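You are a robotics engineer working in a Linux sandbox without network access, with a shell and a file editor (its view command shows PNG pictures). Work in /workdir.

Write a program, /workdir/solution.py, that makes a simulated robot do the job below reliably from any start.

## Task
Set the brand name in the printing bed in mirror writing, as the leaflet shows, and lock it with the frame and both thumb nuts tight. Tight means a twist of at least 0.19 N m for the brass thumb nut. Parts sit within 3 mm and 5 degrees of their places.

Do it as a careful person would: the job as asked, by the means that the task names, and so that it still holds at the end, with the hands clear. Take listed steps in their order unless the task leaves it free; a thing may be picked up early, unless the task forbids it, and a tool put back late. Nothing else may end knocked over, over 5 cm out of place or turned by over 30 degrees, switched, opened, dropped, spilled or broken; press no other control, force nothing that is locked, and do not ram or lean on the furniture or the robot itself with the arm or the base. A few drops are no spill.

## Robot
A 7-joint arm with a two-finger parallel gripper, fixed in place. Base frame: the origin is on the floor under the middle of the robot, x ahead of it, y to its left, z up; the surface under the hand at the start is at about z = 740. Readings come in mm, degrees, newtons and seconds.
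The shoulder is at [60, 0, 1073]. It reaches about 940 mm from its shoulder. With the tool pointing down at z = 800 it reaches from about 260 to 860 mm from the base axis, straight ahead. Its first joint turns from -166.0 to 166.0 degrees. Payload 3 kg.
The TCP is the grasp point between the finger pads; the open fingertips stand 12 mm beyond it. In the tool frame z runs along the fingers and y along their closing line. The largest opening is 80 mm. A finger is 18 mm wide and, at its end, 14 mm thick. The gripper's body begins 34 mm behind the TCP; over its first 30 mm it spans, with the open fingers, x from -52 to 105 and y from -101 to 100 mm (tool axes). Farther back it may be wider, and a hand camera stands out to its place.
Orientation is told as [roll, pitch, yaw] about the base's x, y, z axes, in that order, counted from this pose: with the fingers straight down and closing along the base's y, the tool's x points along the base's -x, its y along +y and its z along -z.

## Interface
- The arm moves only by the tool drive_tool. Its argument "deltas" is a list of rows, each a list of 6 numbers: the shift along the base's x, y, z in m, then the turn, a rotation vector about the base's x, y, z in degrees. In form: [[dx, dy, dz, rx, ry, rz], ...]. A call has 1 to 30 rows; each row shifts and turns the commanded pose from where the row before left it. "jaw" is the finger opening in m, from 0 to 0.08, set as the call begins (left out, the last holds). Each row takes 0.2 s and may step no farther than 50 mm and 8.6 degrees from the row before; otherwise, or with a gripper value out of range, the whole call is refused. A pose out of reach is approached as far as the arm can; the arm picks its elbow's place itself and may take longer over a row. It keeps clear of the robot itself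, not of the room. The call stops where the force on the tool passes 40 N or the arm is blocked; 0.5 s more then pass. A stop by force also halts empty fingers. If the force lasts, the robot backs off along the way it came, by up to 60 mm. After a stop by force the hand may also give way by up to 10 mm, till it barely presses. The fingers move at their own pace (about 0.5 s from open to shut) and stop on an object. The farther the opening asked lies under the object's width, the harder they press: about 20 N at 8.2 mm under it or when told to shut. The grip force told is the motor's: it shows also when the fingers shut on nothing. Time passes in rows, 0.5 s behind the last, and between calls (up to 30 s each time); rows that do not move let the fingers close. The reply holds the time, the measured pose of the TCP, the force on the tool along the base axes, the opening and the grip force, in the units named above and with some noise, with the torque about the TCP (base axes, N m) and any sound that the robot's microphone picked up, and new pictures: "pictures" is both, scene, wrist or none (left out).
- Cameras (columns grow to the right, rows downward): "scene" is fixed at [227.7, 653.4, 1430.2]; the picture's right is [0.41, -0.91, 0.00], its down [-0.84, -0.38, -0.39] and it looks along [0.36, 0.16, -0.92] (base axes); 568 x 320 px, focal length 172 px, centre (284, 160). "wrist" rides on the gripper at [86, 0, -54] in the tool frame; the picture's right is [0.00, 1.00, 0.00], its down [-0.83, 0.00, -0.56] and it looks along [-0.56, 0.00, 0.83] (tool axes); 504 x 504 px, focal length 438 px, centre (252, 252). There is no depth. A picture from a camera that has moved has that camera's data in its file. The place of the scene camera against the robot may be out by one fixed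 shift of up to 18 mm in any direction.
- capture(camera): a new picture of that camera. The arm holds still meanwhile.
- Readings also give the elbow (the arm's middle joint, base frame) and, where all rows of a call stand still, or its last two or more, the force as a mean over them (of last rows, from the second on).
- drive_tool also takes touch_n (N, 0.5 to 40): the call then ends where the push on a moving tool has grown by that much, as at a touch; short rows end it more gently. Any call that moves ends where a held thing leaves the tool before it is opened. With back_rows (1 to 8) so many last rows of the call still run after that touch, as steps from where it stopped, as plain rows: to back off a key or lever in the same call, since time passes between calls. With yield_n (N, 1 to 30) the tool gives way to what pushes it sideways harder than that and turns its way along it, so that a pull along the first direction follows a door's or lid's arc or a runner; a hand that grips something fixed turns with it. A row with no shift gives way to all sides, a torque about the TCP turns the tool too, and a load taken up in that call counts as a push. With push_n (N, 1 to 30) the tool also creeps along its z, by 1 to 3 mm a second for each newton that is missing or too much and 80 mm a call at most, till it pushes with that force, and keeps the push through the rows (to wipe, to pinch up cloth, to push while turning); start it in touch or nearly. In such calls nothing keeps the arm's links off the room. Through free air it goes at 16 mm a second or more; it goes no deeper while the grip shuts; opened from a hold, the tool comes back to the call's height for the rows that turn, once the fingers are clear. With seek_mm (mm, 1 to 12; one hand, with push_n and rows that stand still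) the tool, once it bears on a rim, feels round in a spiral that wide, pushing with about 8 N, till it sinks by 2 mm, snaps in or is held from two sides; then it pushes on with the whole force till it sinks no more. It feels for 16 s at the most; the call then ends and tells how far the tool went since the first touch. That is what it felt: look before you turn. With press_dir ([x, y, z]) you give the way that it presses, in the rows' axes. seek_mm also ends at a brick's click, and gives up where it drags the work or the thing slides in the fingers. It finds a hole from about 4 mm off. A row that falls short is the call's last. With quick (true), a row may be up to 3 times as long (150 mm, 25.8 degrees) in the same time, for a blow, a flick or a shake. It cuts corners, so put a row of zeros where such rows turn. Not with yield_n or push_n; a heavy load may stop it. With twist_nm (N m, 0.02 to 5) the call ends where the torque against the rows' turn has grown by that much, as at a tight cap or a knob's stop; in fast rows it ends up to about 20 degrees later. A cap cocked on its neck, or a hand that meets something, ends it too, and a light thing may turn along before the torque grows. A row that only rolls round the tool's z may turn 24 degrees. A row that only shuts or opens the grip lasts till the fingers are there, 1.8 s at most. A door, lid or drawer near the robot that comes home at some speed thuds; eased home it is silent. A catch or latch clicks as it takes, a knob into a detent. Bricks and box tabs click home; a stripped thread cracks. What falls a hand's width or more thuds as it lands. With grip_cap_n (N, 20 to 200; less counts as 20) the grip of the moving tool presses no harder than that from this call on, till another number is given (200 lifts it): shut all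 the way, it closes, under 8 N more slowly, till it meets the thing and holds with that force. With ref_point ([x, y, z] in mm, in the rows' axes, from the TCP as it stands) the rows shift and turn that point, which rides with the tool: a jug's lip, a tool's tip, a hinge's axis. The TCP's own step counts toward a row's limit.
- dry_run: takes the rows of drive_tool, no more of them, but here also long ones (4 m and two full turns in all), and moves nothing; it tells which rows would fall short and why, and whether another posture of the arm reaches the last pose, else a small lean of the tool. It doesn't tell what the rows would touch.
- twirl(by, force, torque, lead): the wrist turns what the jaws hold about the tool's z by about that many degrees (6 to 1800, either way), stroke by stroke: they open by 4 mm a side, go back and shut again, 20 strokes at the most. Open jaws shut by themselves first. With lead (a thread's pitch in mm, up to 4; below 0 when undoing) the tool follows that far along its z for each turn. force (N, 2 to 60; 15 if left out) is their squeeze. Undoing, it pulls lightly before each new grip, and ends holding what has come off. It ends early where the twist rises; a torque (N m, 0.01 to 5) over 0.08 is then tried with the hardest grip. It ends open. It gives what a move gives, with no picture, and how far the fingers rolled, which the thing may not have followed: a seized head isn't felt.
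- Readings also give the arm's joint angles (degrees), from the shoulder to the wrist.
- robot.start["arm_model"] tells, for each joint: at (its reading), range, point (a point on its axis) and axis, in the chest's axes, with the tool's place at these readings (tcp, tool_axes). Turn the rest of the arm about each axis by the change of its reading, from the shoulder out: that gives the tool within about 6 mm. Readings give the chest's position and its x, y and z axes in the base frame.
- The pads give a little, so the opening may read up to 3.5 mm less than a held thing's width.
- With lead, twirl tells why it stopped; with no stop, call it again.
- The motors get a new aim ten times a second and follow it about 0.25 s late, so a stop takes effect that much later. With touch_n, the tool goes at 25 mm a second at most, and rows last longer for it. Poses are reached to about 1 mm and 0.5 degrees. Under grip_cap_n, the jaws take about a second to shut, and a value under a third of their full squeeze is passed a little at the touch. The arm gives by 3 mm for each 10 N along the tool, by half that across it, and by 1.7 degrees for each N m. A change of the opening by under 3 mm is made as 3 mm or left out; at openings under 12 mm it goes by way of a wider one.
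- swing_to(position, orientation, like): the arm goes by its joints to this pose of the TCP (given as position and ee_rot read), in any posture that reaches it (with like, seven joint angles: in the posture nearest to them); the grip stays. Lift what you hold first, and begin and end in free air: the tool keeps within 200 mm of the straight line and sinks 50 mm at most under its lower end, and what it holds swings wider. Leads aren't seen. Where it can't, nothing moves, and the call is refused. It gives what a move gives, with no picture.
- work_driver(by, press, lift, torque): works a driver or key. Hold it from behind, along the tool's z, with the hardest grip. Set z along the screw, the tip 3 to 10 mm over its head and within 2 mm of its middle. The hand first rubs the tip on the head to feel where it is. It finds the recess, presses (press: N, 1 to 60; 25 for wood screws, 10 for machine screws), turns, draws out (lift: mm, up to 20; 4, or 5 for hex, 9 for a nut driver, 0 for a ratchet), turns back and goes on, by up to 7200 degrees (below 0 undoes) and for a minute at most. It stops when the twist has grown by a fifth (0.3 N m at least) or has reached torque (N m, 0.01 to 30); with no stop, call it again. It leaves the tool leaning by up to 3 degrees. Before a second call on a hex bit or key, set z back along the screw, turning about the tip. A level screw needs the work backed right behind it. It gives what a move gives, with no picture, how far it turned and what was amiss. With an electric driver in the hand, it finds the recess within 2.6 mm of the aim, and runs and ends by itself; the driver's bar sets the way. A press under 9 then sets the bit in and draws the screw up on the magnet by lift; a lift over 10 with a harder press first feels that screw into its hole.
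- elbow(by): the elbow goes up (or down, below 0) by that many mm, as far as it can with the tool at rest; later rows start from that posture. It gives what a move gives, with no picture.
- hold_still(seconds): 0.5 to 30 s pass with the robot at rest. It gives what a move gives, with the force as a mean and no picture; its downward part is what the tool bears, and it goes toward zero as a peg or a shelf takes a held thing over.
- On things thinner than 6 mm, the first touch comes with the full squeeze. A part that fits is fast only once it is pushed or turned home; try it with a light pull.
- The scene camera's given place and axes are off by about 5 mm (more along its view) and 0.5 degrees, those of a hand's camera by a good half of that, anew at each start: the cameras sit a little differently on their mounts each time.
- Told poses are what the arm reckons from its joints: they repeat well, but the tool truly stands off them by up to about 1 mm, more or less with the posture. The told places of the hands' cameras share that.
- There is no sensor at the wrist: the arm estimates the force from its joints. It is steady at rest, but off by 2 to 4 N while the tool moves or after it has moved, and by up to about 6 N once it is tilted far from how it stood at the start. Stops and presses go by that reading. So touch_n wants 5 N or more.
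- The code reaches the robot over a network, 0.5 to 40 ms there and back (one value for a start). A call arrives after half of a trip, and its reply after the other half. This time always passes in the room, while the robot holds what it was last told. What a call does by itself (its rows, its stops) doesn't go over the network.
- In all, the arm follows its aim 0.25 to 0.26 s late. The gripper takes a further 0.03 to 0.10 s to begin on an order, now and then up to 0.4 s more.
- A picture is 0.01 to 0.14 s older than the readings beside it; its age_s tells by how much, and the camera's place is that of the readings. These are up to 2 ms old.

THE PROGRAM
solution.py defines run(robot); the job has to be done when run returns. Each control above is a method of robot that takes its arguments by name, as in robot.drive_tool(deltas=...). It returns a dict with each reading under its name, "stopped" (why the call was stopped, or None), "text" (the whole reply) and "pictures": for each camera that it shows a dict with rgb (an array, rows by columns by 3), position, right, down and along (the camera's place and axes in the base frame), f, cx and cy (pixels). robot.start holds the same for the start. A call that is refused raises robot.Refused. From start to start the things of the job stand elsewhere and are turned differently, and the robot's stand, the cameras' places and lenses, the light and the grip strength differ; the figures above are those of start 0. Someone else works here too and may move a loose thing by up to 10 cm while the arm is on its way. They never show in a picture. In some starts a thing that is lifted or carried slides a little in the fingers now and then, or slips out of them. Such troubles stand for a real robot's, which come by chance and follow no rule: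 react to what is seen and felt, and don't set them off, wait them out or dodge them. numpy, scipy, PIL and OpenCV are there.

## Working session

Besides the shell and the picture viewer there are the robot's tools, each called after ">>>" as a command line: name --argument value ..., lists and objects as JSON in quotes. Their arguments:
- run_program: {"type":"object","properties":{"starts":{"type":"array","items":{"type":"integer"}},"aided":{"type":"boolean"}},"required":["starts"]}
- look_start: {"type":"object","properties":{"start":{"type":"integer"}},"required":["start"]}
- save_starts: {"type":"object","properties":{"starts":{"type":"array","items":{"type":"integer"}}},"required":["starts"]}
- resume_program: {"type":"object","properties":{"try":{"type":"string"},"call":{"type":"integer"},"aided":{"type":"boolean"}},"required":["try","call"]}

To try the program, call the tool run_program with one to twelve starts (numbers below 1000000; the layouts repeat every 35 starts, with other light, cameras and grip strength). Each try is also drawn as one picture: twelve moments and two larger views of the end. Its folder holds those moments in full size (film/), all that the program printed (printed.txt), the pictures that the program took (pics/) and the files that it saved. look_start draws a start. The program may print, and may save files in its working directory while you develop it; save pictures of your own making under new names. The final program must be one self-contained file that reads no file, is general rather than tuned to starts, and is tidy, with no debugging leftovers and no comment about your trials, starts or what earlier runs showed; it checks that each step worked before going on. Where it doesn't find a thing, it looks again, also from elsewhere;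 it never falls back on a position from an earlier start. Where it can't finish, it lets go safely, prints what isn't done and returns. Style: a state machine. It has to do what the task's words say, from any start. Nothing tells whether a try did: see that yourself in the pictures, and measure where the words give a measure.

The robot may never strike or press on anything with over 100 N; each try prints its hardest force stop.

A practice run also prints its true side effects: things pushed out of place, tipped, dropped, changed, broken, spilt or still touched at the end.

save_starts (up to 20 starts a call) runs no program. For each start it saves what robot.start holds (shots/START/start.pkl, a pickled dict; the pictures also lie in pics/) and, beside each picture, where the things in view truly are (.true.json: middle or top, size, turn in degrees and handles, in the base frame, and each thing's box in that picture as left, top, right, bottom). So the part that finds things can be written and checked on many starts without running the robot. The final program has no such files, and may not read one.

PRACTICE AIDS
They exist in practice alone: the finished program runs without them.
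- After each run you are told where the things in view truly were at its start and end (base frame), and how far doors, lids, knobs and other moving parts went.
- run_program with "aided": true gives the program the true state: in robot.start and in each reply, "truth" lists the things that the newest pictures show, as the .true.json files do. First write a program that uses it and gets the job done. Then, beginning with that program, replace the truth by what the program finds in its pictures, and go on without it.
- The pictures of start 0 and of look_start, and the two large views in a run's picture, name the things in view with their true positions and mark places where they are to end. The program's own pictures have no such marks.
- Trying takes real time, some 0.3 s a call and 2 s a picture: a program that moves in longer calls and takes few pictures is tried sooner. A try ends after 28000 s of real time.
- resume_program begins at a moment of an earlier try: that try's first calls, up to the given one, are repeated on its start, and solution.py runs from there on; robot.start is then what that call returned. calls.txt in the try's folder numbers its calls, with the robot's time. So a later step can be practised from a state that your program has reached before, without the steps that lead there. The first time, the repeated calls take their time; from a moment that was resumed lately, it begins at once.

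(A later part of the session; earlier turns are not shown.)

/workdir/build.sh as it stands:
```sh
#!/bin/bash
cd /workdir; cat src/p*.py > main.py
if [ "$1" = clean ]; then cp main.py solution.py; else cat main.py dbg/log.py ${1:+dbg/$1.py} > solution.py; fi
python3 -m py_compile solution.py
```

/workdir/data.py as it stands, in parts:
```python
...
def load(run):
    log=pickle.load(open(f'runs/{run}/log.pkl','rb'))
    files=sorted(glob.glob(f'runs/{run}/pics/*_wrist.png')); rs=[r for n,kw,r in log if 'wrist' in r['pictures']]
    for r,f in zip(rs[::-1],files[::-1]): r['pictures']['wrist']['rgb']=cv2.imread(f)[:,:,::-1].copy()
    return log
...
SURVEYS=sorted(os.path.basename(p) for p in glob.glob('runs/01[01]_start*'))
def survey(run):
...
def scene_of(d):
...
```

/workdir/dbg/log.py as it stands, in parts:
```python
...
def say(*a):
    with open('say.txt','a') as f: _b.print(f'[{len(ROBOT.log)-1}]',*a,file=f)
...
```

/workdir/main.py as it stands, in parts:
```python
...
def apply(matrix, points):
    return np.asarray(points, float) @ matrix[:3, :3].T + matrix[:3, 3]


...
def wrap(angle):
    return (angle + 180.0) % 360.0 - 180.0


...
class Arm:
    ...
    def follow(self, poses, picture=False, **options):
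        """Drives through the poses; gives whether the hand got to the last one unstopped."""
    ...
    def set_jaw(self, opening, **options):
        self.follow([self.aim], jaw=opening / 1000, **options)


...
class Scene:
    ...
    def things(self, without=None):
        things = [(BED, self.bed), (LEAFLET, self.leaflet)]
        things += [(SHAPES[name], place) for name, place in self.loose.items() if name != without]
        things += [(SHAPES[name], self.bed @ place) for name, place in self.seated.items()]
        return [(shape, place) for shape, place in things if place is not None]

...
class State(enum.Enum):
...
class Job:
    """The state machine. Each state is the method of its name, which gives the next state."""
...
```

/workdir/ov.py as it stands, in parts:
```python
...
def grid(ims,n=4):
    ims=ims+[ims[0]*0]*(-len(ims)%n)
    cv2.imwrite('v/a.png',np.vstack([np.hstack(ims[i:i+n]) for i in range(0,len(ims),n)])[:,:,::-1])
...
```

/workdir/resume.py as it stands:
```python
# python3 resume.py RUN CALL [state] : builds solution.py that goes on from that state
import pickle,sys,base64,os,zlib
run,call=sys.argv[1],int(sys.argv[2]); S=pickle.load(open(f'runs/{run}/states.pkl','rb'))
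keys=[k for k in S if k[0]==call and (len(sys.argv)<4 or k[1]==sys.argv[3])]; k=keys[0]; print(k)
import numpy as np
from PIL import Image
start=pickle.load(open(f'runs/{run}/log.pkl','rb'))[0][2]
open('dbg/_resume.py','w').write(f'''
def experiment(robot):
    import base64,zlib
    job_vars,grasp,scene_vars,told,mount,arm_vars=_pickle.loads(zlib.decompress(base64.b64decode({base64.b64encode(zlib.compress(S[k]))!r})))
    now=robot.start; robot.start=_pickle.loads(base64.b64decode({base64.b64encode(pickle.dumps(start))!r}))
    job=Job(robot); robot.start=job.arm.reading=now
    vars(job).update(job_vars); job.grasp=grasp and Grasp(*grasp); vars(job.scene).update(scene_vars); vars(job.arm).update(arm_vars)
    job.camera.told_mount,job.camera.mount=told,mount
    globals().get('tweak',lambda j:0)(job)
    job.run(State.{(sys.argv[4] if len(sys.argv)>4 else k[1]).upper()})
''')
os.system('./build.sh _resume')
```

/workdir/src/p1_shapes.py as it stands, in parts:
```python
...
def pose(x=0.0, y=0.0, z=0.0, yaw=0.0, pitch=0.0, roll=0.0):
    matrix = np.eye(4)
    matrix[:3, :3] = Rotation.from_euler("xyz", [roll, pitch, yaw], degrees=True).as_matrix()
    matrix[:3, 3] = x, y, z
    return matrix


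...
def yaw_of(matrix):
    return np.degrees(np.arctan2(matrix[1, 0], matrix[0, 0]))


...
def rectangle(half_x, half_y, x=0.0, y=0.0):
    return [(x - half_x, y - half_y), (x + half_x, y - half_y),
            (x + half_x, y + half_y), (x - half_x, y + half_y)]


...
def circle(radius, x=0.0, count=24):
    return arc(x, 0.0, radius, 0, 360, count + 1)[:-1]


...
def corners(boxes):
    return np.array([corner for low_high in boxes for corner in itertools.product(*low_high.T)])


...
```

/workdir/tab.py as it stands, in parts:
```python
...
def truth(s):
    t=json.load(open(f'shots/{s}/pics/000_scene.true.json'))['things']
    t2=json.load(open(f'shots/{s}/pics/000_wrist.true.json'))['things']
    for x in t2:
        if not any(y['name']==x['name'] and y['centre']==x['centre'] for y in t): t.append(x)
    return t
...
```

View /workdir/runs/015_start11/film.png

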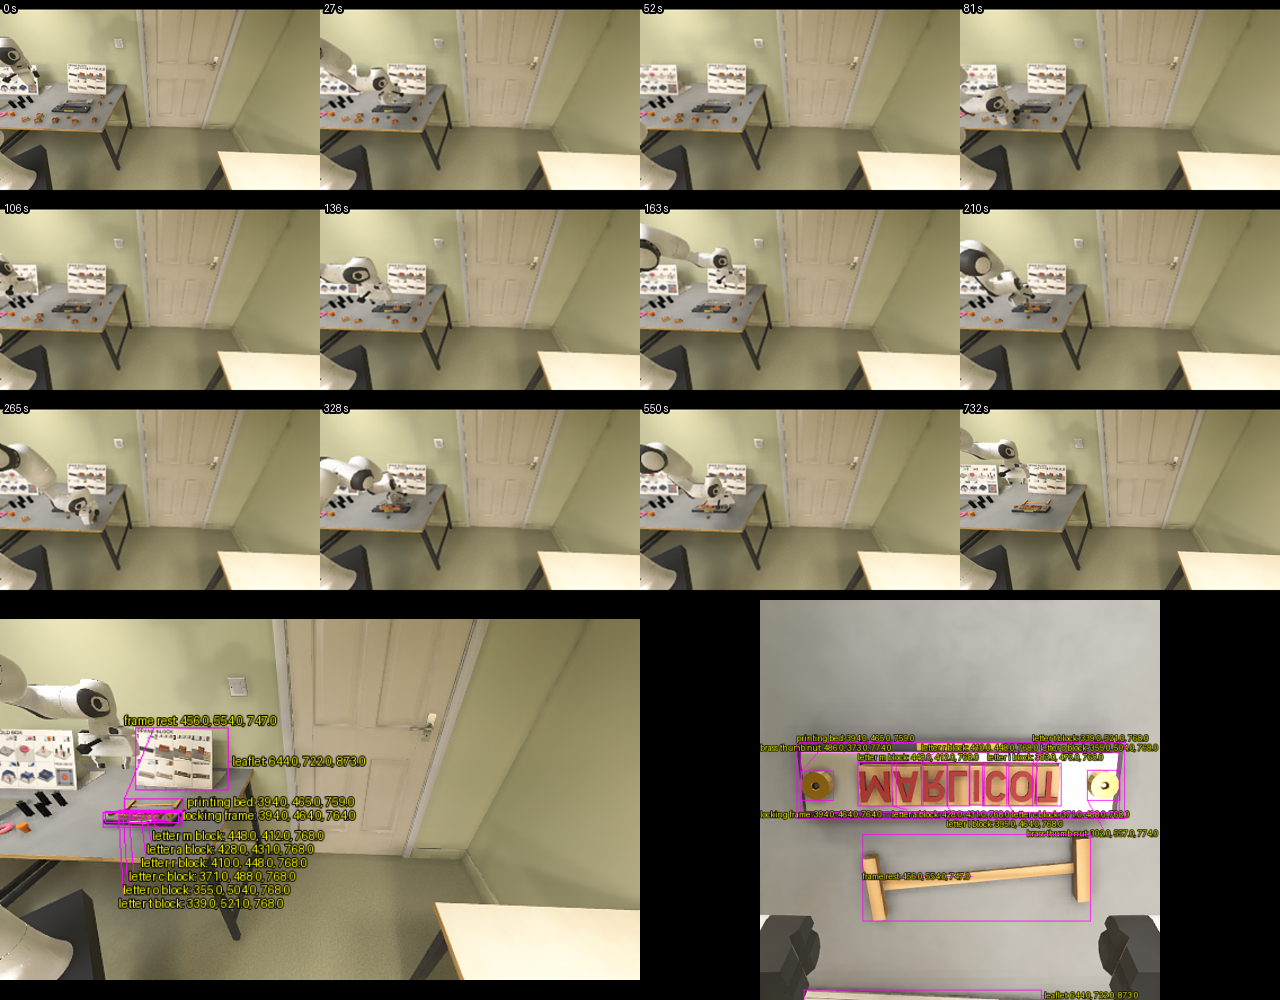

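```bash
cd /workdir
python3 resume.py 014_start11 168 locate; cat >> dbg/_resume.py <<'E'
def _nut(job):
    r=job.robot._r.capture(camera='wrist')
    return [(t['centre'],t['yaw']) for t in r['truth'] if 'nut' in t['name'] and t['centre'][2]>760]
def _tw(job,**kw):
    r=job.arm.reading=job.robot._r.twirl(**kw); job.arm.aim=job.arm.hand
    say('twirl',kw,r['t'],r['position'],r['ee_rot'],r['moment'],r['grip_width'],{k:v for k,v in r.items() if k in ('fingers rolled','strokes','stopped','heard')},_nut(job)); return r
def _probe(job,step,n):
    arm=job.arm; arm.set_jaw(0.0); arm.follow([arm.aim]*4); say(' grip',arm.reading['grip_force'],arm.reading['moment'],arm.reading['ee_rot'],_nut(job))
    for k in range(n):
        arm.aim0=arm.aim; goal=arm.aim@pose(yaw=-step); arm.follow([goal]*4); arm.aim=goal
        r=arm.reading; say('  probe',r['ee_rot'][2],'%.1f'%yaw_of(goal),r['moment'][2],r['force'],r.get('heard'),_nut(job))
    arm.set_jaw(37); arm.follow([arm.aim]*4); say(' open',arm.reading['moment'],arm.reading['ee_rot'],_nut(job))
def tighten(job):
    for k in range(5):
        if _tw(job,by=1800,lead=1.0)['stopped']: break
    _probe(job,1.5,4)
    for T in (0.19,0.25,0.32):
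        _tw(job,by=180,lead=1.0,torque=T)
    _probe(job,1.0,4)
    for T in (0.4,0.5,0.6,0.8,1.0):
        r=_tw(job,by=180,lead=1.0,torque=T)
        if r.get('heard'): break
    return State.DONE
Job.tighten=tighten
E
./build.sh _resume
```

```text
(168, 'locate')
```

>>> resume_program --try "014_start11" --call 168 --aided true

```text
start 11: the program ran to its end; ended at 698 s after 60 calls; force stops 0; side effects: none; picture: runs/016_start11/film.png
truly, at the start (base frame, mm): letter m block middle [270.0, 395.0, 756.0], turned 151.0 degrees; letter a block middle [184.0, 545.0, 756.0], turned -120.0 degrees; letter r block middle [377.0, 276.0, 756.0], turned -115.0 degrees; letter l block middle [604.0, 373.0, 756.0], turned 142.0 degrees; letter i block middle [662.0, 475.0, 756.0], turned -136.0 degrees; letter c block middle [168.0, 478.0, 756.0], turned 68.0 degrees; letter o block middle [494.0, 193.0, 756.0], turned 144.0 degrees; letter t block middle [97.0, 565.0, 756.0], turned 85.0 degrees; locking frame middle [456.0, 553.0, 756.0], turned -39.0 degrees; brass thumb nut middle [351.0, 372.0, 747.0], turned 99.0 degrees; brass thumb nut middle [685.0, 329.0, 747.0], turned -122.0 degrees; printing bed middle [394.0, 465.0, 759.0], turned -45.0 degrees; frame rest middle [456.0, 553.0, 747.0], turned -39.0 degrees
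truly, at the end (base frame, mm): letter m block middle [447.0, 411.0, 768.0], turned -45.0 degrees; letter r block middle [410.0, 449.0, 768.0], turned -45.0 degrees; letter c block middle [371.0, 488.0, 768.0], turned -45.0 degrees; letter o block middle [355.0, 505.0, 768.0], turned -45.0 degrees; letter t block middle [339.0, 521.0, 768.0], turned -45.0 degrees; locking frame middle [394.0, 464.0, 764.0], turned -46.0 degrees; brass thumb nut middle [351.0, 372.0, 747.0], turned 99.0 degrees; brass thumb nut middle [485.0, 373.0, 774.0], turned -79.0 degrees; printing bed middle [394.0, 465.0, 759.0], turned -45.0 degrees; frame rest middle [456.0, 554.0, 747.0], turned -39.0 degrees; leaflet middle [644.0, 722.0, 873.0], turned -48.0 degrees
real 597 cpu 1 calls 27
```

```bash
cd /workdir; cat runs/016_start11/say.txt | tail -40
```

```text
[0] LOCATE first nut t=339
[1]     grasp (0.0 0.0 14.0 | 0.0 0.0 20.0) (25.0, 0, True) at (301.7 109.0 -0.0 | 0.0 0.0 45.0)
[1] PICK first nut t=343
[6]     held (-0.1 0.2 -13.3 | -0.6 -0.4 -20.0) change (0.5 0.4 0.3 | -0.7 0.1 -0.0) m0.86 s1.00
[6]     width 23.8 force 39.2 [1.3, 0.0, -1.4]
[6] SET first nut t=353
[7]     held (0.1 0.1 -13.4 | -0.9 -0.6 -20.0) change (0.2 -0.0 -0.1 | -0.3 -0.1 0.0) m0.91 s1.00
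[7]     bed change (-0.2 0.4 -0.0 | 0.0 0.0 0.0)
[10]     stop: stopped in row 4: the force on the tool changed by as much as was asked; the commanded pose now lies on the ro [486.4, 374.1, 787.0] [0.9, 0.6, -0.3] 23.8 []
[10]     short -5.0
[10] twirl {'by': 1800, 'lead': 1.0} 421.5 [486.8, 372.5, 785.9] [-0.7, 0.4, -95.5] [0.04, 0.29, -0.06] 37.7 {'stopped': None, 'fingers rolled': 1090.0, 'strokes': 7} [([486.0, 373.0, 777.0], -50.0)]
[10] twirl {'by': 1800, 'lead': 1.0} 481.5 [486.0, 372.3, 783.8] [0.1, 0.6, -95.9] [-0.05, 0.39, 0.03] 37.7 {'stopped': None, 'fingers rolled': 900.0, 'strokes': 6} [([486.0, 373.0, 774.0], 129.0)]
[10] twirl {'by': 1800, 'lead': 1.0} 528.0 [486.1, 372.5, 783.6] [-0.2, -0.5, 118.2] [0.01, 0.17, 0.01] 37.7 {'stopped': 'it turns too hard, or the strokes slip, at about 0.45 N m', 'fingers rolled': 205.0, 'strokes': 6} [([486.0, 373.0, 774.0], -75.0)]
[12]  grip 39.3 [0.1, 0.1, 0.16] [-0.1, -0.5, 118.3] [([486.0, 373.0, 774.0], -75.0)]
[13]   probe 117.5 116.7 0.33 [-0.1, 0.0, 0.8] None [([486.0, 373.0, 774.0], -75.0)]
[14]   probe 115.8 115.2 0.16 [1.1, 1.7, -1.1] None [([486.0, 373.0, 774.0], -75.0)]
[15]   probe 114.5 113.7 0.36 [0.7, 0.8, 0.4] None [([486.0, 373.0, 774.0], -76.0)]
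[16]   probe 112.8 112.2 0.33 [-0.4, 1.2, -0.8] None [([486.0, 373.0, 774.0], -76.0)]
[18]  open [-0.09, 0.16, 0.05] [0.0, -0.6, 112.3] [([486.0, 373.0, 774.0], -76.0)]
[18] twirl {'by': 180, 'lead': 1.0, 'torque': 0.19} 548.4 [485.8, 373.2, 783.7] [0.5, 0.5, -67.4] [-0.17, 0.15, 0.02] 38.0 {'stopped': None, 'fingers rolled': 180.0, 'strokes': 2} [([486.0, 373.0, 774.0], -76.0)]
[18] twirl {'by': 180, 'lead': 1.0, 'torque': 0.25} 572.4 [486.1, 373.2, 784.0] [0.1, -0.7, 27.6] [0.1, 0.03, -0.01] 37.7 {'stopped': 'the twist at the wrist rose to the torque asked for', 'fingers rolled': 93.0, 'strokes': 3} [([486.0, 373.0, 774.0], -76.0)]
[18] twirl {'by': 180, 'lead': 1.0, 'torque': 0.32} 599.3 [486.0, 373.4, 784.1] [-0.1, -0.7, 56.1] [-0.08, -0.02, 0.07] 37.7 {'stopped': 'the twist at the wrist rose to the torque asked for', 'fingers rolled': 147.0, 'strokes': 4} [([486.0, 373.0, 774.0], -77.0)]
[20]  grip 39.1 [-0.03, 0.08, 0.02] [0.0, -0.6, 56.3] [([486.0, 373.0, 774.0], -77.0)]
[21]   probe 55.6 55.2 0.14 [0.0, 1.3, -0.4] None [([486.0, 373.0, 774.0], -77.0)]
[22]   probe 54.8 54.2 0.4 [-0.2, 1.6, -0.5] None [([486.0, 373.0, 774.0], -77.0)]
[23]   probe 53.7 53.2 0.25 [0.9, 1.1, -0.7] None [([486.0, 373.0, 774.0], -78.0)]
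[24]   probe 53.0 52.2 0.45 [1.0, 1.6, -0.7] None [([486.0, 373.0, 774.0], -78.0)]
[26]  open [-0.08, 0.04, 0.07] [0.0, -0.7, 52.5] [([486.0, 373.0, 774.0], -78.0)]
[26] twirl {'by': 180, 'lead': 1.0, 'torque': 0.4} 628.0 [485.7, 373.1, 783.9] [0.0, -0.2, 52.1] [0.17, 0.24, -0.04] 38.0 {'stopped': None, 'fingers rolled': 180.0, 'strokes': 3} [([486.0, 373.0, 774.0], -78.0)]
[26] twirl {'by': 180, 'lead': 1.0, 'torque': 0.5} 646.5 [485.9, 373.5, 783.7] [-0.6, -0.4, 52.7] [0.05, 0.21, 0.08] 38.0 {'stopped': None, 'fingers rolled': 180.0, 'strokes': 3} [([486.0, 373.0, 774.0], -78.0)]
[26] twirl {'by': 180, 'lead': 1.0, 'torque': 0.6} 663.9 [485.2, 372.6, 784.0] [-0.5, -0.3, 52.5] [-0.02, 0.25, -0.08] 38.0 {'stopped': None, 'fingers rolled': 180.0, 'strokes': 3} [([485.0, 373.0, 774.0], -79.0)]
[26] twirl {'by': 180, 'lead': 1.0, 'torque': 0.8} 681.2 [484.9, 372.4, 784.3] [-1.1, -0.4, 52.6] [-0.02, 0.11, 0.14] 38.0 {'stopped': None, 'fingers rolled': 180.0, 'strokes': 3} [([485.0, 373.0, 774.0], -79.0)]
[26] twirl {'by': 180, 'lead': 1.0, 'torque': 1.0} 698.5 [484.3, 371.8, 784.5] [-1.4, -0.3, 52.4] [0.05, 0.25, -0.11] 38.0 {'stopped': None, 'fingers rolled': 180.0, 'strokes': 3} [([485.0, 373.0, 774.0], -79.0)]
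```

```bash
cd /workdir
cat t_plan.py t_plan2.py tab.py; python3 - <<'E'
import json,glob,numpy as np,pickle
from main import *
for s in range(35):
    T={}
    for f in glob.glob(f'shots/{s}/**/*.true.json',recursive=True):
        d=json.load(open(f)); d=d if isinstance(d,list) else d.get('things',d)
        for t in d: T[t['name']]=t
    b=T['printing bed']; B=pose(*b['centre'][:2],740,b['yaw']); 
    def q(n):
        if n not in T: return '-'
        t=T[n]; c=apply(inv(B),t['centre']); return '%5.0f %4.0f z%3.0f yaw%5.0f tilt%3.0f'%(*c,wrap(t['yaw']-b['yaw']),t.get('tilt',0))
    st=pickle.load(open(f'shots/{s}/start.pkl','rb')); sh=np.array(st['chest position'])
    fr=T.get('locking frame')
    print(s,'frame',q('locking frame'),'| rest',q('frame rest')[:24],'| leaf',q('leaflet')[:24],'| r %.0f bed r %.0f'%(norm((np.array(fr['centre'])-sh)[:2]) if fr else 0,norm((np.array(b['centre'])-sh)[:2])))
E
```

```text
from data import *
import time,sys
def desc(g):
    r=Rotation.from_matrix(g.hand[:3,:3]).as_euler('xyz',degrees=True)
    return f"{'SET' if g.sets else 'shift'} w{g.width:.0f} xy{g.hand[0,3]:.0f},{g.hand[1,3]:.0f} rpy{r[0]:.0f},{r[1]:.0f},{r[2]:.0f}"
for run in SURVEYS:
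    d=survey(run); sc=scene_of(d); pl=Planner(d['arm'],sc); out=[]; t0=time.time()
    for n in [*BRAND,'frame',*NUTS]:
        P=sc.loose[n]; G=pl.ranked_grasps(n,P)
        if not G: out.append(f'{n}:NONE')
        else:
            c,g=G[0]
            if c>8 or not g.sets:
                o=f'{n}:{c:.0f} {desc(g)}'
                if not g.sets:
                    d['arm'].aim=raised(P@g.hand,60); t=time.time()
                    F=pl.free_place(n,inv(g.hand),g.width+JAW_PLAY)
                    o+=' -> '+('NOWHERE' if F is None else f'{apart(F,P):.0f}mm {wrap(yaw_of(F)-yaw_of(P)):.0f}deg')+f' {time.time()-t:.1f}s'
                out.append(o)
        sc.seated[n]=seats_of(n)[0]; del sc.loose[n]
    print(run[4:],f'{time.time()-t0:.0f}s',' | '.join(out))
from data import *
import sys
def desc(g):
    r=Rotation.from_matrix(g.hand[:3,:3]).as_euler('xyz',degrees=True)
    return f"{'SET' if g.sets else 'shift'} w{g.width:.0f} xy{g.hand[0,3]:.0f},{g.hand[1,3]:.0f} rpy{r[0]:.0f},{r[1]:.0f},{r[2]:.0f}"
for run,n in [a.split(':') for a in sys.argv[1:]]:
    d=survey(run); sc=scene_of(d); arm=d['arm']
    for m in [*BRAND,'frame',*NUTS]:
        if m==n: break
        sc.seated[m]=seats_of(m)[0]; del sc.loose[m]
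    P=sc.loose[n]; known=sc.known_points(without=n); print(run,n,(inv(sc.bed)@P)[:3,3].round(),Rotation.from_matrix((inv(sc.bed)@P)[:3,:3]).as_euler('xyz',degrees=True).round())
    R=[]
    for g,c in grasps_of(n):
        h=P@g.hand; F=finger_boxes(g.width+JAW_PLAY)
        r=(arm.spare_reach(h),arm.spare_roll(h),lowest(F,h)-sc.table,sc.room(h,known),gap(F,h,known),sc.room(h,sc.clutter),gap(F,h,sc.clutter))
        R.append((-min(r[0],r[1],r[2]+10,r[3],10)+c/10,desc(g),np.round(r).tolist()))
    for r in sorted(R)[:7]: print('  ',r[1:])
import json,pickle,numpy as np
def truth(s):
    t=json.load(open(f'shots/{s}/pics/000_scene.true.json'))['things']
    t2=json.load(open(f'shots/{s}/pics/000_wrist.true.json'))['things']
    for x in t2:
        if not any(y['name']==x['name'] and y['centre']==x['centre'] for y in t): t.append(x)
    return t
if __name__=='__main__':
  for s in range(35):
    d=pickle.load(open(f'shots/{s}/start.pkl','rb'))
    t=truth(s)
    print('==',s,d['position'],d['ee_rot'],'scene',d['pictures']['scene']['position'],d['pictures']['scene']['f'],d['pictures']['scene']['rgb'].shape,'wf',d['pictures']['wrist']['f'], 'chest',d['chest position'])
    bed=[x for x in t if x['name']=='printing bed']
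    if not bed:
        print('   NO BED',[(x['name'],x['centre'],x['yaw']) for x in t]); continue
    bed=bed[0]
    a=np.radians(bed['yaw']);R=np.array([[np.cos(a),np.sin(a)],[-np.sin(a),np.cos(a)]])
    print('   bed',bed['centre'],bed['yaw'],bed['size'])
    out=[]
    for x in t:
        if x is bed: continue
        p=R@(np.array(x['centre'][:2])-bed['centre'][:2])
        n=x['name'].replace('letter ','').replace(' block','').replace('brass thumb ','').replace('locking ','').replace('frame rest','rest')
        out.append(f"{n}({p[0]:.0f},{p[1]:.0f},{x['centre'][2]:.0f},y{(x['yaw']-bed['yaw']+180)%360-180:.0f}{',T%s'%x['tilt'] if x['tilt'] else ''})")
    print('  ',' '.join(out))
0 frame  -269  122 z  2 yaw   -2 tilt  0 | rest     0  115 z  7 yaw    0 | leaf - | r 818 bed r 616Traceback (most recent call last):
  File "<stdin>", line 8, in <module>
KeyError: 'printing bed'
```

```bash
cd /workdir; cat > tab2.py <<'E'
from tab import truth
from main import *
import pickle
for s in range(35):
    T={t['name']:t for t in truth(s)}
    if 'printing bed' not in T: print(s,'no bed'); continue
    b=T['printing bed']; B=pose(*b['centre'][:2],740,b['yaw']); 
    def q(n):
        if n not in T: return '-'
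        t=T[n]; c=apply(inv(B),t['centre']); return '%5.0f %4.0f z%3.0f yaw%5.0f tilt%3.0f'%(*c,wrap(t['yaw']-b['yaw']),t.get('tilt',0))
    st=pickle.load(open(f'shots/{s}/start.pkl','rb')); sh=np.array(st['chest position'])+[60,0,0]
    fr=T.get('locking frame')
    print(s,'frame',q('locking frame'),'| rest',q('frame rest')[:24],'| r %.0f bed r %.0f'%(norm((np.array(fr['centre'])-sh)[:2]) if fr else 0,norm((np.array(b['centre'])-sh)[:2])),'sh',apply(inv(B),sh).round())
E
python3 tab2.py; python3 t_plan.py
```

```text
0 frame  -269  122 z  2 yaw   -2 tilt  0 | rest     0  115 z  7 yaw    0 | r 801 bed r 584 sh [ 143. -566.  333.]
1 no bed
2 frame   -16  146 z 16 yaw   11 tilt  0 | rest - | r 730 bed r 584 sh [ 143. -566.  333.]
3 frame   -56  128 z 14 yaw -178 tilt  3 | rest - | r 754 bed r 615 sh [ 243. -565.  333.]
4 frame    -2  127 z 16 yaw  179 tilt 29 | rest   -18   90 z  7 yaw   -1 | r 707 bed r 583 sh [ 143. -566.  333.]
5 no bed
6 no bed
7 frame   171  105 z 16 yaw   -3 tilt  5 | rest    47  102 z  7 yaw   -2 | r 558 bed r 459 sh [ 100. -448.  333.]
8 frame    31   98 z 16 yaw    3 tilt  0 | rest - | r 722 bed r 632 sh [ 143. -615.  333.]
9 frame   133  135 z 11 yaw -175 tilt 17 | rest     0  115 z  7 yaw    0 | r 787 bed r 607 sh [-240. -558.  333.]
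10 no bed
11 frame   -18  106 z 16 yaw    6 tilt  0 | rest   -18  106 z  7 yaw    6 | r 680 bed r 573 sh [  93. -565.  333.]
12 frame   -33  148 z 14 yaw   -2 tilt  3 | rest    26  131 z  7 yaw   -8 | r 675 bed r 524 sh [  93. -515.  333.]
13 frame   -77  135 z 14 yaw -166 tilt  3 | rest   -16  135 z  7 yaw   -1 | r 721 bed r 573 sh [  92. -566.  333.]
14 frame   103  101 z 16 yaw    7 tilt  3 | rest - | r 673 bed r 598 sh [ 192. -566.  333.]
15 frame   -69  127 z 16 yaw  -12 tilt  0 | rest - | r 760 bed r 623 sh [  92. -616.  333.]
16 no bed
17 no bed
18 frame   171  110 z 16 yaw    2 tilt  5 | rest    46  107 z  7 yaw    1 | r 776 bed r 680 sh [ 142. -665.  333.]
19 no bed
20 frame    24   96 z 16 yaw   -1 tilt  0 | rest    24   96 z  7 yaw   -1 | r 586 bed r 503 sh [ 192. -465.  333.]
21 frame    18  157 z 16 yaw   -5 tilt  0 | rest    18  157 z  7 yaw   -5 | r 743 bed r 597 sh [ 193. -566.  333.]
22 no bed
23 frame   -63  105 z 16 yaw   -5 tilt  0 | rest   -63  105 z  7 yaw   -5 | r 612 bed r 491 sh [ 200. -448.  333.]
24 frame    -8  128 z 16 yaw   -9 tilt  0 | rest - | r 694 bed r 568 sh [ 150. -548.  333.]
25 no bed
26 no bed
27 no bed
28 frame    64  137 z 16 yaw -164 tilt  0 | rest    66  107 z  7 yaw    9 | r 707 bed r 583 sh [ 143. -566.  333.]
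29 no bed
30 frame   163   86 z 11 yaw   -1 tilt 17 | rest    -1  115 z  7 yaw    0 | r 653 bed r 598 sh [ 192. -566.  333.]
31 frame   -18  145 z 16 yaw  176 tilt  0 | rest - | r 777 bed r 632 sh [ 143. -615.  333.]
32 frame   -64  158 z 16 yaw   -1 tilt  0 | rest   -42  126 z  7 yaw    4 | r 801 bed r 632 sh [ 143. -615.  333.]
33 frame   -88  162 z 11 yaw -180 tilt 17 | rest     0  115 z  7 yaw    0 | r 763 bed r 583 sh [ 143. -566.  333.]
34 frame   -11   95 z 16 yaw -174 tilt  0 | rest   -14  112 z  7 yaw    2 | r 581 bed r 487 sh [ 143. -465.  333.]
start0 1s T:46 shift w21 xy0,0 rpy-0,45,90 -> 63mm 16deg 0.4s
start27 1s T:36 shift w36 xy0,0 rpy0,30,0 -> 150mm -2deg 0.4s | frame:NONE
start18 1s C:28 shift w22 xy0,0 rpy0,-10,90 -> 37mm 20deg 0.4s
start19 2s R:23 shift w23 xy0,0 rpy0,0,-90 -> 37mm 2deg 0.4s | C:21 shift w36 xy0,0 rpy0,0,0 -> 5mm -67deg 0.4s | frame:28 shift w9 xy-25,-27 rpy-16,0,180 -> NOWHERE 1.2s
start21 1s T:21 shift w36 xy0,0 rpy0,0,0 -> 12mm -36deg 0.4s
start25 1s T:43 shift w21 xy0,0 rpy0,38,-90 -> 34mm 0deg 0.4s
start26 1s R:21 shift w36 xy0,0 rpy0,0,0 -> 2mm -37deg 0.4s | I:23 shift w13 xy0,0 rpy0,0,-90 -> 43mm 0deg 0.4s | frame:26 shift w9 xy2,-24 rpy0,-12,180 -> 103mm -83deg 0.4s
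start30 2s frame:23 shift w9 xy0,27 rpy-16,0,0 -> 386mm 91deg 1.2s
start32 2s T:30 shift w21 xy0,0 rpy0,0,90 -> 38mm 10deg 0.4s | frame:38 shift w9 xy52,20 rpy-16,-12,180 -> NOWHERE 1.0s | first nut:43 shift w25 xy0,0 rpy0,38,-100 -> 130mm -45deg 0.4s
start33 2s A:24 shift w26 xy0,0 rpy0,0,-90 -> 15mm 6deg 0.4s | R:20 shift w36 xy0,0 rpy0,0,0 -> 8mm -56deg 0.4s | C:33 shift w22 xy0,0 rpy0,-20,-90 -> 65mm -19deg 0.4s | frame:63 shift w9 xy50,-27 rpy16,0,0 -> 164mm -90deg 0.6s | second nut:25 SET w25 xy0,0 rpy0,0,0
start34 0s A:101 SET w36 xy0,0 rpy0,0,180
start4 3s A:21 shift w36 xy0,0 rpy0,0,0 -> 13mm 55deg 0.4s | R:20 shift w36 xy0,0 rpy0,0,0 -> 8mm 38deg 0.4s | C:31 shift w36 xy0,0 rpy0,-20,180 -> 66mm 5deg 0.3s | frame:26 shift w9 xy0,-27 rpy16,0,0 -> 222mm -89deg 1.1s | second nut:26 shift w25 xy0,0 rpy0,10,-120 -> 29mm -0deg 0.5s
start6 1s A:43 shift w26 xy0,0 rpy0,38,90 -> 53mm 26deg 0.4s | frame:27 shift w9 xy-25,-20 rpy16,0,180 -> 99mm 97deg 0.6s
start9 2s M:26 shift w36 xy0,0 rpy0,-10,180 -> 52mm 14deg 0.4s | R:10 SET w36 xy-0,0 rpy0,0,0 | frame:23 shift w9 xy-0,-27 rpy-16,0,180 -> NOWHERE 1.2s
```

```bash
cd /workdir; python3 t_plan2.py 010_start27:frame 010_start0:frame 011_start32:frame 011_start33:frame 011_start26:frame 011_start34:A 011_start6:A; cat > t_map.py <<'E'
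from data import *
import sys
from ov import grid
def topmap(sc,arm,extra=()):
    im=np.full((700,1100,3),255,np.uint8); B=inv(sc.bed)
    def px(P): q=apply(B,P); return np.int32(np.c_[q[:,0]+620,400-q[:,1]])
    for p,z in zip(px(sc.clutter),sc.clutter[:,2]-sc.table): cv2.rectangle(im,tuple(p-2),tuple(p+2),(255,int(max(0,220-2*z)),int(max(0,220-2*z))),-1)
    for sh,P in sc.things(): cv2.polylines(im,[cv2.convexHull(px(apply(P,corners(sh.boxes))))],True,(0,0,0),2)
    for sh,P,c in extra: cv2.polylines(im,[cv2.convexHull(px(apply(P,corners(sh))))],True,c,2)
    cv2.polylines(im,[cv2.convexHull(px(np.c_[sc.area,np.full(len(sc.area),740)]))],True,(0,160,0),1)
    cv2.circle(im,tuple(px(arm.shoulder[None])[0]),790,(0,0,255),1)
    return cv2.resize(im,None,fx=.5,fy=.5,interpolation=cv2.INTER_AREA)
if __name__=='__main__':
    ims=[]
    for run in SURVEYS:
        if len(sys.argv)>1 and run.split('start')[1] not in sys.argv[1:]: continue
        d=survey(run); sc=scene_of(d); ims.append(topmap(sc,d['arm'])); cv2.putText(ims[-1],run[9:],(5,25),0,.8,(0,0,255),2)
    grid(ims,3)
E
python3 t_map.py 27 0 32 33 19 9 4 34 6
```

```text
010_start27 frame [-146.  133.   10.] [   2.    4. -170.]
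   ('shift w9 xy-52,25 rpy-8,-12,-0', [7.0, 128.0, 12.0, 3.0, 30.0, 4.0, 12.0])
   ('shift w9 xy-52,25 rpy8,12,180', [7.0, 20.0, 12.0, 3.0, 30.0, 1.0, 12.0])
   ('shift w9 xy0,27 rpy-16,0,0', [11.0, 137.0, 5.0, 0.0, 30.0, 6.0, 4.0])
   ('shift w9 xy0,27 rpy16,0,180', [11.0, 11.0, 5.0, 0.0, 30.0, 28.0, 4.0])
   ('shift w9 xy-2,27 rpy-16,-12,-0', [20.0, 133.0, 5.0, 0.0, 30.0, 0.0, 3.0])
   ('shift w9 xy-2,27 rpy16,12,180', [20.0, 15.0, 5.0, 0.0, 30.0, 24.0, 3.0])
   ('shift w9 xy-25,27 rpy-16,0,0', [18.0, 135.0, 7.0, 0.0, 30.0, 4.0, 0.0])
010_start0 frame [-269.  122.   -1.] [-0. -0. -2.]
   ('SET w56 xy28,-0 rpy0,0,180', [10.0, 150.0, -0.0, 30.0, 30.0, 30.0, 30.0])
   ('shift w9 xy0,-24 rpy0,0,180', [14.0, 153.0, 0.0, 30.0, 30.0, 30.0, 30.0])
   ('shift w9 xy25,-24 rpy0,0,180', [28.0, 151.0, 0.0, 30.0, 30.0, 30.0, 30.0])
   ('shift w9 xy50,-24 rpy0,0,180', [41.0, 150.0, 0.0, 30.0, 30.0, 24.0, 30.0])
   ('shift w9 xy2,-24 rpy0,-12,180', [36.0, 148.0, -2.0, 23.0, 30.0, 23.0, 30.0])
   ('shift w9 xy27,-24 rpy0,-12,180', [48.0, 146.0, -2.0, 23.0, 30.0, 23.0, 30.0])
   ('shift w9 xy-23,-24 rpy0,-12,180', [23.0, 149.0, -2.0, 23.0, 30.0, 23.0, 30.0])
011_start32 frame [-64. 157.  14.] [-0. -0. -1.]
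   ('shift w9 xy0,-24 rpy0,0,0', [22.0, 13.0, 15.0, 16.0, 30.0, 17.0, 0.0])
   ('shift w9 xy0,-24 rpy0,0,180', [22.0, 135.0, 15.0, 15.0, 30.0, 17.0, 0.0])
   ('shift w9 xy2,-24 rpy0,-12,180', [33.0, 130.0, 13.0, 16.0, 30.0, 22.0, 0.0])
   ('shift w9 xy2,-24 rpy0,12,0', [33.0, 18.0, 13.0, 15.0, 30.0, 23.0, 0.0])
   ('shift w9 xy-25,-24 rpy0,0,0', [15.0, 11.0, 15.0, 14.0, 30.0, 17.0, 0.0])
   ('shift w9 xy-25,-24 rpy0,0,180', [15.0, 137.0, 15.0, 13.0, 30.0, 17.0, 0.0])
   ('shift w9 xy25,-24 rpy0,0,0', [29.0, 14.0, 15.0, 18.0, 30.0, 21.0, 0.0])
011_start33 frame [-90. 161.   8.] [-18.  -0.   0.]
   ('shift w9 xy50,-27 rpy16,0,0', [66.0, 15.0, 15.0, 6.0, 30.0, 30.0, 3.0])
   ('shift w9 xy25,-27 rpy16,0,0', [59.0, 13.0, 15.0, 6.0, 30.0, 29.0, 3.0])
   ('shift w9 xy0,-27 rpy16,0,0', [52.0, 11.0, 15.0, 5.0, 30.0, 29.0, 3.0])
   ('shift w9 xy50,-27 rpy-16,0,180', [66.0, 133.0, 15.0, 6.0, 30.0, 29.0, 3.0])
   ('shift w9 xy25,-27 rpy-16,0,180', [59.0, 135.0, 15.0, 5.0, 30.0, 29.0, 3.0])
   ('shift w9 xy-0,-27 rpy-16,0,180', [52.0, 137.0, 15.0, 5.0, 30.0, 29.0, 3.0])
   ('shift w9 xy52,-27 rpy-16,-12,180', [75.0, 132.0, 13.0, 5.0, 30.0, 18.0, 2.0])
011_start26 frame [-217.  163.   10.] [-1. -3. -7.]
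   ('shift w9 xy-0,-27 rpy-16,0,180', [27.0, 161.0, 4.0, 26.0, 30.0, 26.0, 30.0])
   ('shift w9 xy2,-24 rpy0,-12,180', [16.0, 158.0, 10.0, 18.0, 30.0, 30.0, 30.0])
   ('shift w9 xy2,-25 rpy-8,-12,180', [35.0, 161.0, 7.0, 30.0, 30.0, 30.0, 30.0])
   ('shift w9 xy25,-25 rpy-8,0,180', [26.0, 163.0, 9.0, 30.0, 30.0, 30.0, 30.0])
   ('shift w9 xy2,-27 rpy-16,-12,180', [52.0, 163.0, 4.0, 23.0, 30.0, 23.0, 30.0])
   ('shift w9 xy25,-27 rpy-16,0,180', [45.0, 162.0, 6.0, 20.0, 30.0, 28.0, 30.0])
   ('shift w9 xy27,-24 rpy0,-12,180', [32.0, 156.0, 11.0, 20.0, 30.0, 30.0, 30.0])
011_start34 A [-401.   34.   -0.] [  0.   0. 144.]
   ('SET w36 xy0,0 rpy0,0,180', [62.0, 22.0, 15.0, 30.0, 30.0, 0.0, 0.0])
   ('SET w36 xy0,0 rpy0,0,0', [62.0, 126.0, 15.0, 30.0, 30.0, 0.0, 0.0])
   ('shift w36 xy0,0 rpy0,0,0', [62.0, 126.0, 15.0, 30.0, 30.0, 0.0, 0.0])
   ('shift w36 xy0,0 rpy0,0,180', [62.0, 22.0, 15.0, 30.0, 30.0, 0.0, 0.0])
   ('shift w36 xy0,0 rpy0,-10,0', [93.0, 126.0, 14.0, 30.0, 30.0, 0.0, 3.0])
   ('shift w36 xy0,0 rpy0,-10,180', [27.0, 23.0, 14.0, 30.0, 30.0, 0.0, 0.0])
   ('shift w36 xy0,0 rpy0,10,0', [27.0, 125.0, 14.0, 30.0, 30.0, 0.0, 0.0])
011_start6 A [-351.   -4.   -0.] [  0.   0. -71.]
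   ('shift w36 xy0,0 rpy0,-10,180', [18.0, 87.0, 14.0, 30.0, 30.0, 0.0, 20.0])
   ('shift w36 xy0,0 rpy0,10,0', [18.0, 61.0, 14.0, 30.0, 30.0, 0.0, 20.0])
   ('shift w36 xy0,0 rpy0,-20,180', [41.0, 84.0, 13.0, 14.0, 30.0, 0.0, 24.0])
   ('shift w36 xy0,0 rpy0,20,0', [41.0, 64.0, 13.0, 30.0, 30.0, 0.0, 24.0])
   ('shift w36 xy0,0 rpy0,30,0', [58.0, 70.0, 12.0, 30.0, 30.0, 0.0, 29.0])
   ('shift w26 xy0,0 rpy0,-20,-90', [18.0, 140.0, 13.0, 22.0, 30.0, 6.0, 30.0])
   ('shift w36 xy0,0 rpy0,38,0', [67.0, 76.0, 12.0, 22.0, 30.0, 6.0, 30.0])
```

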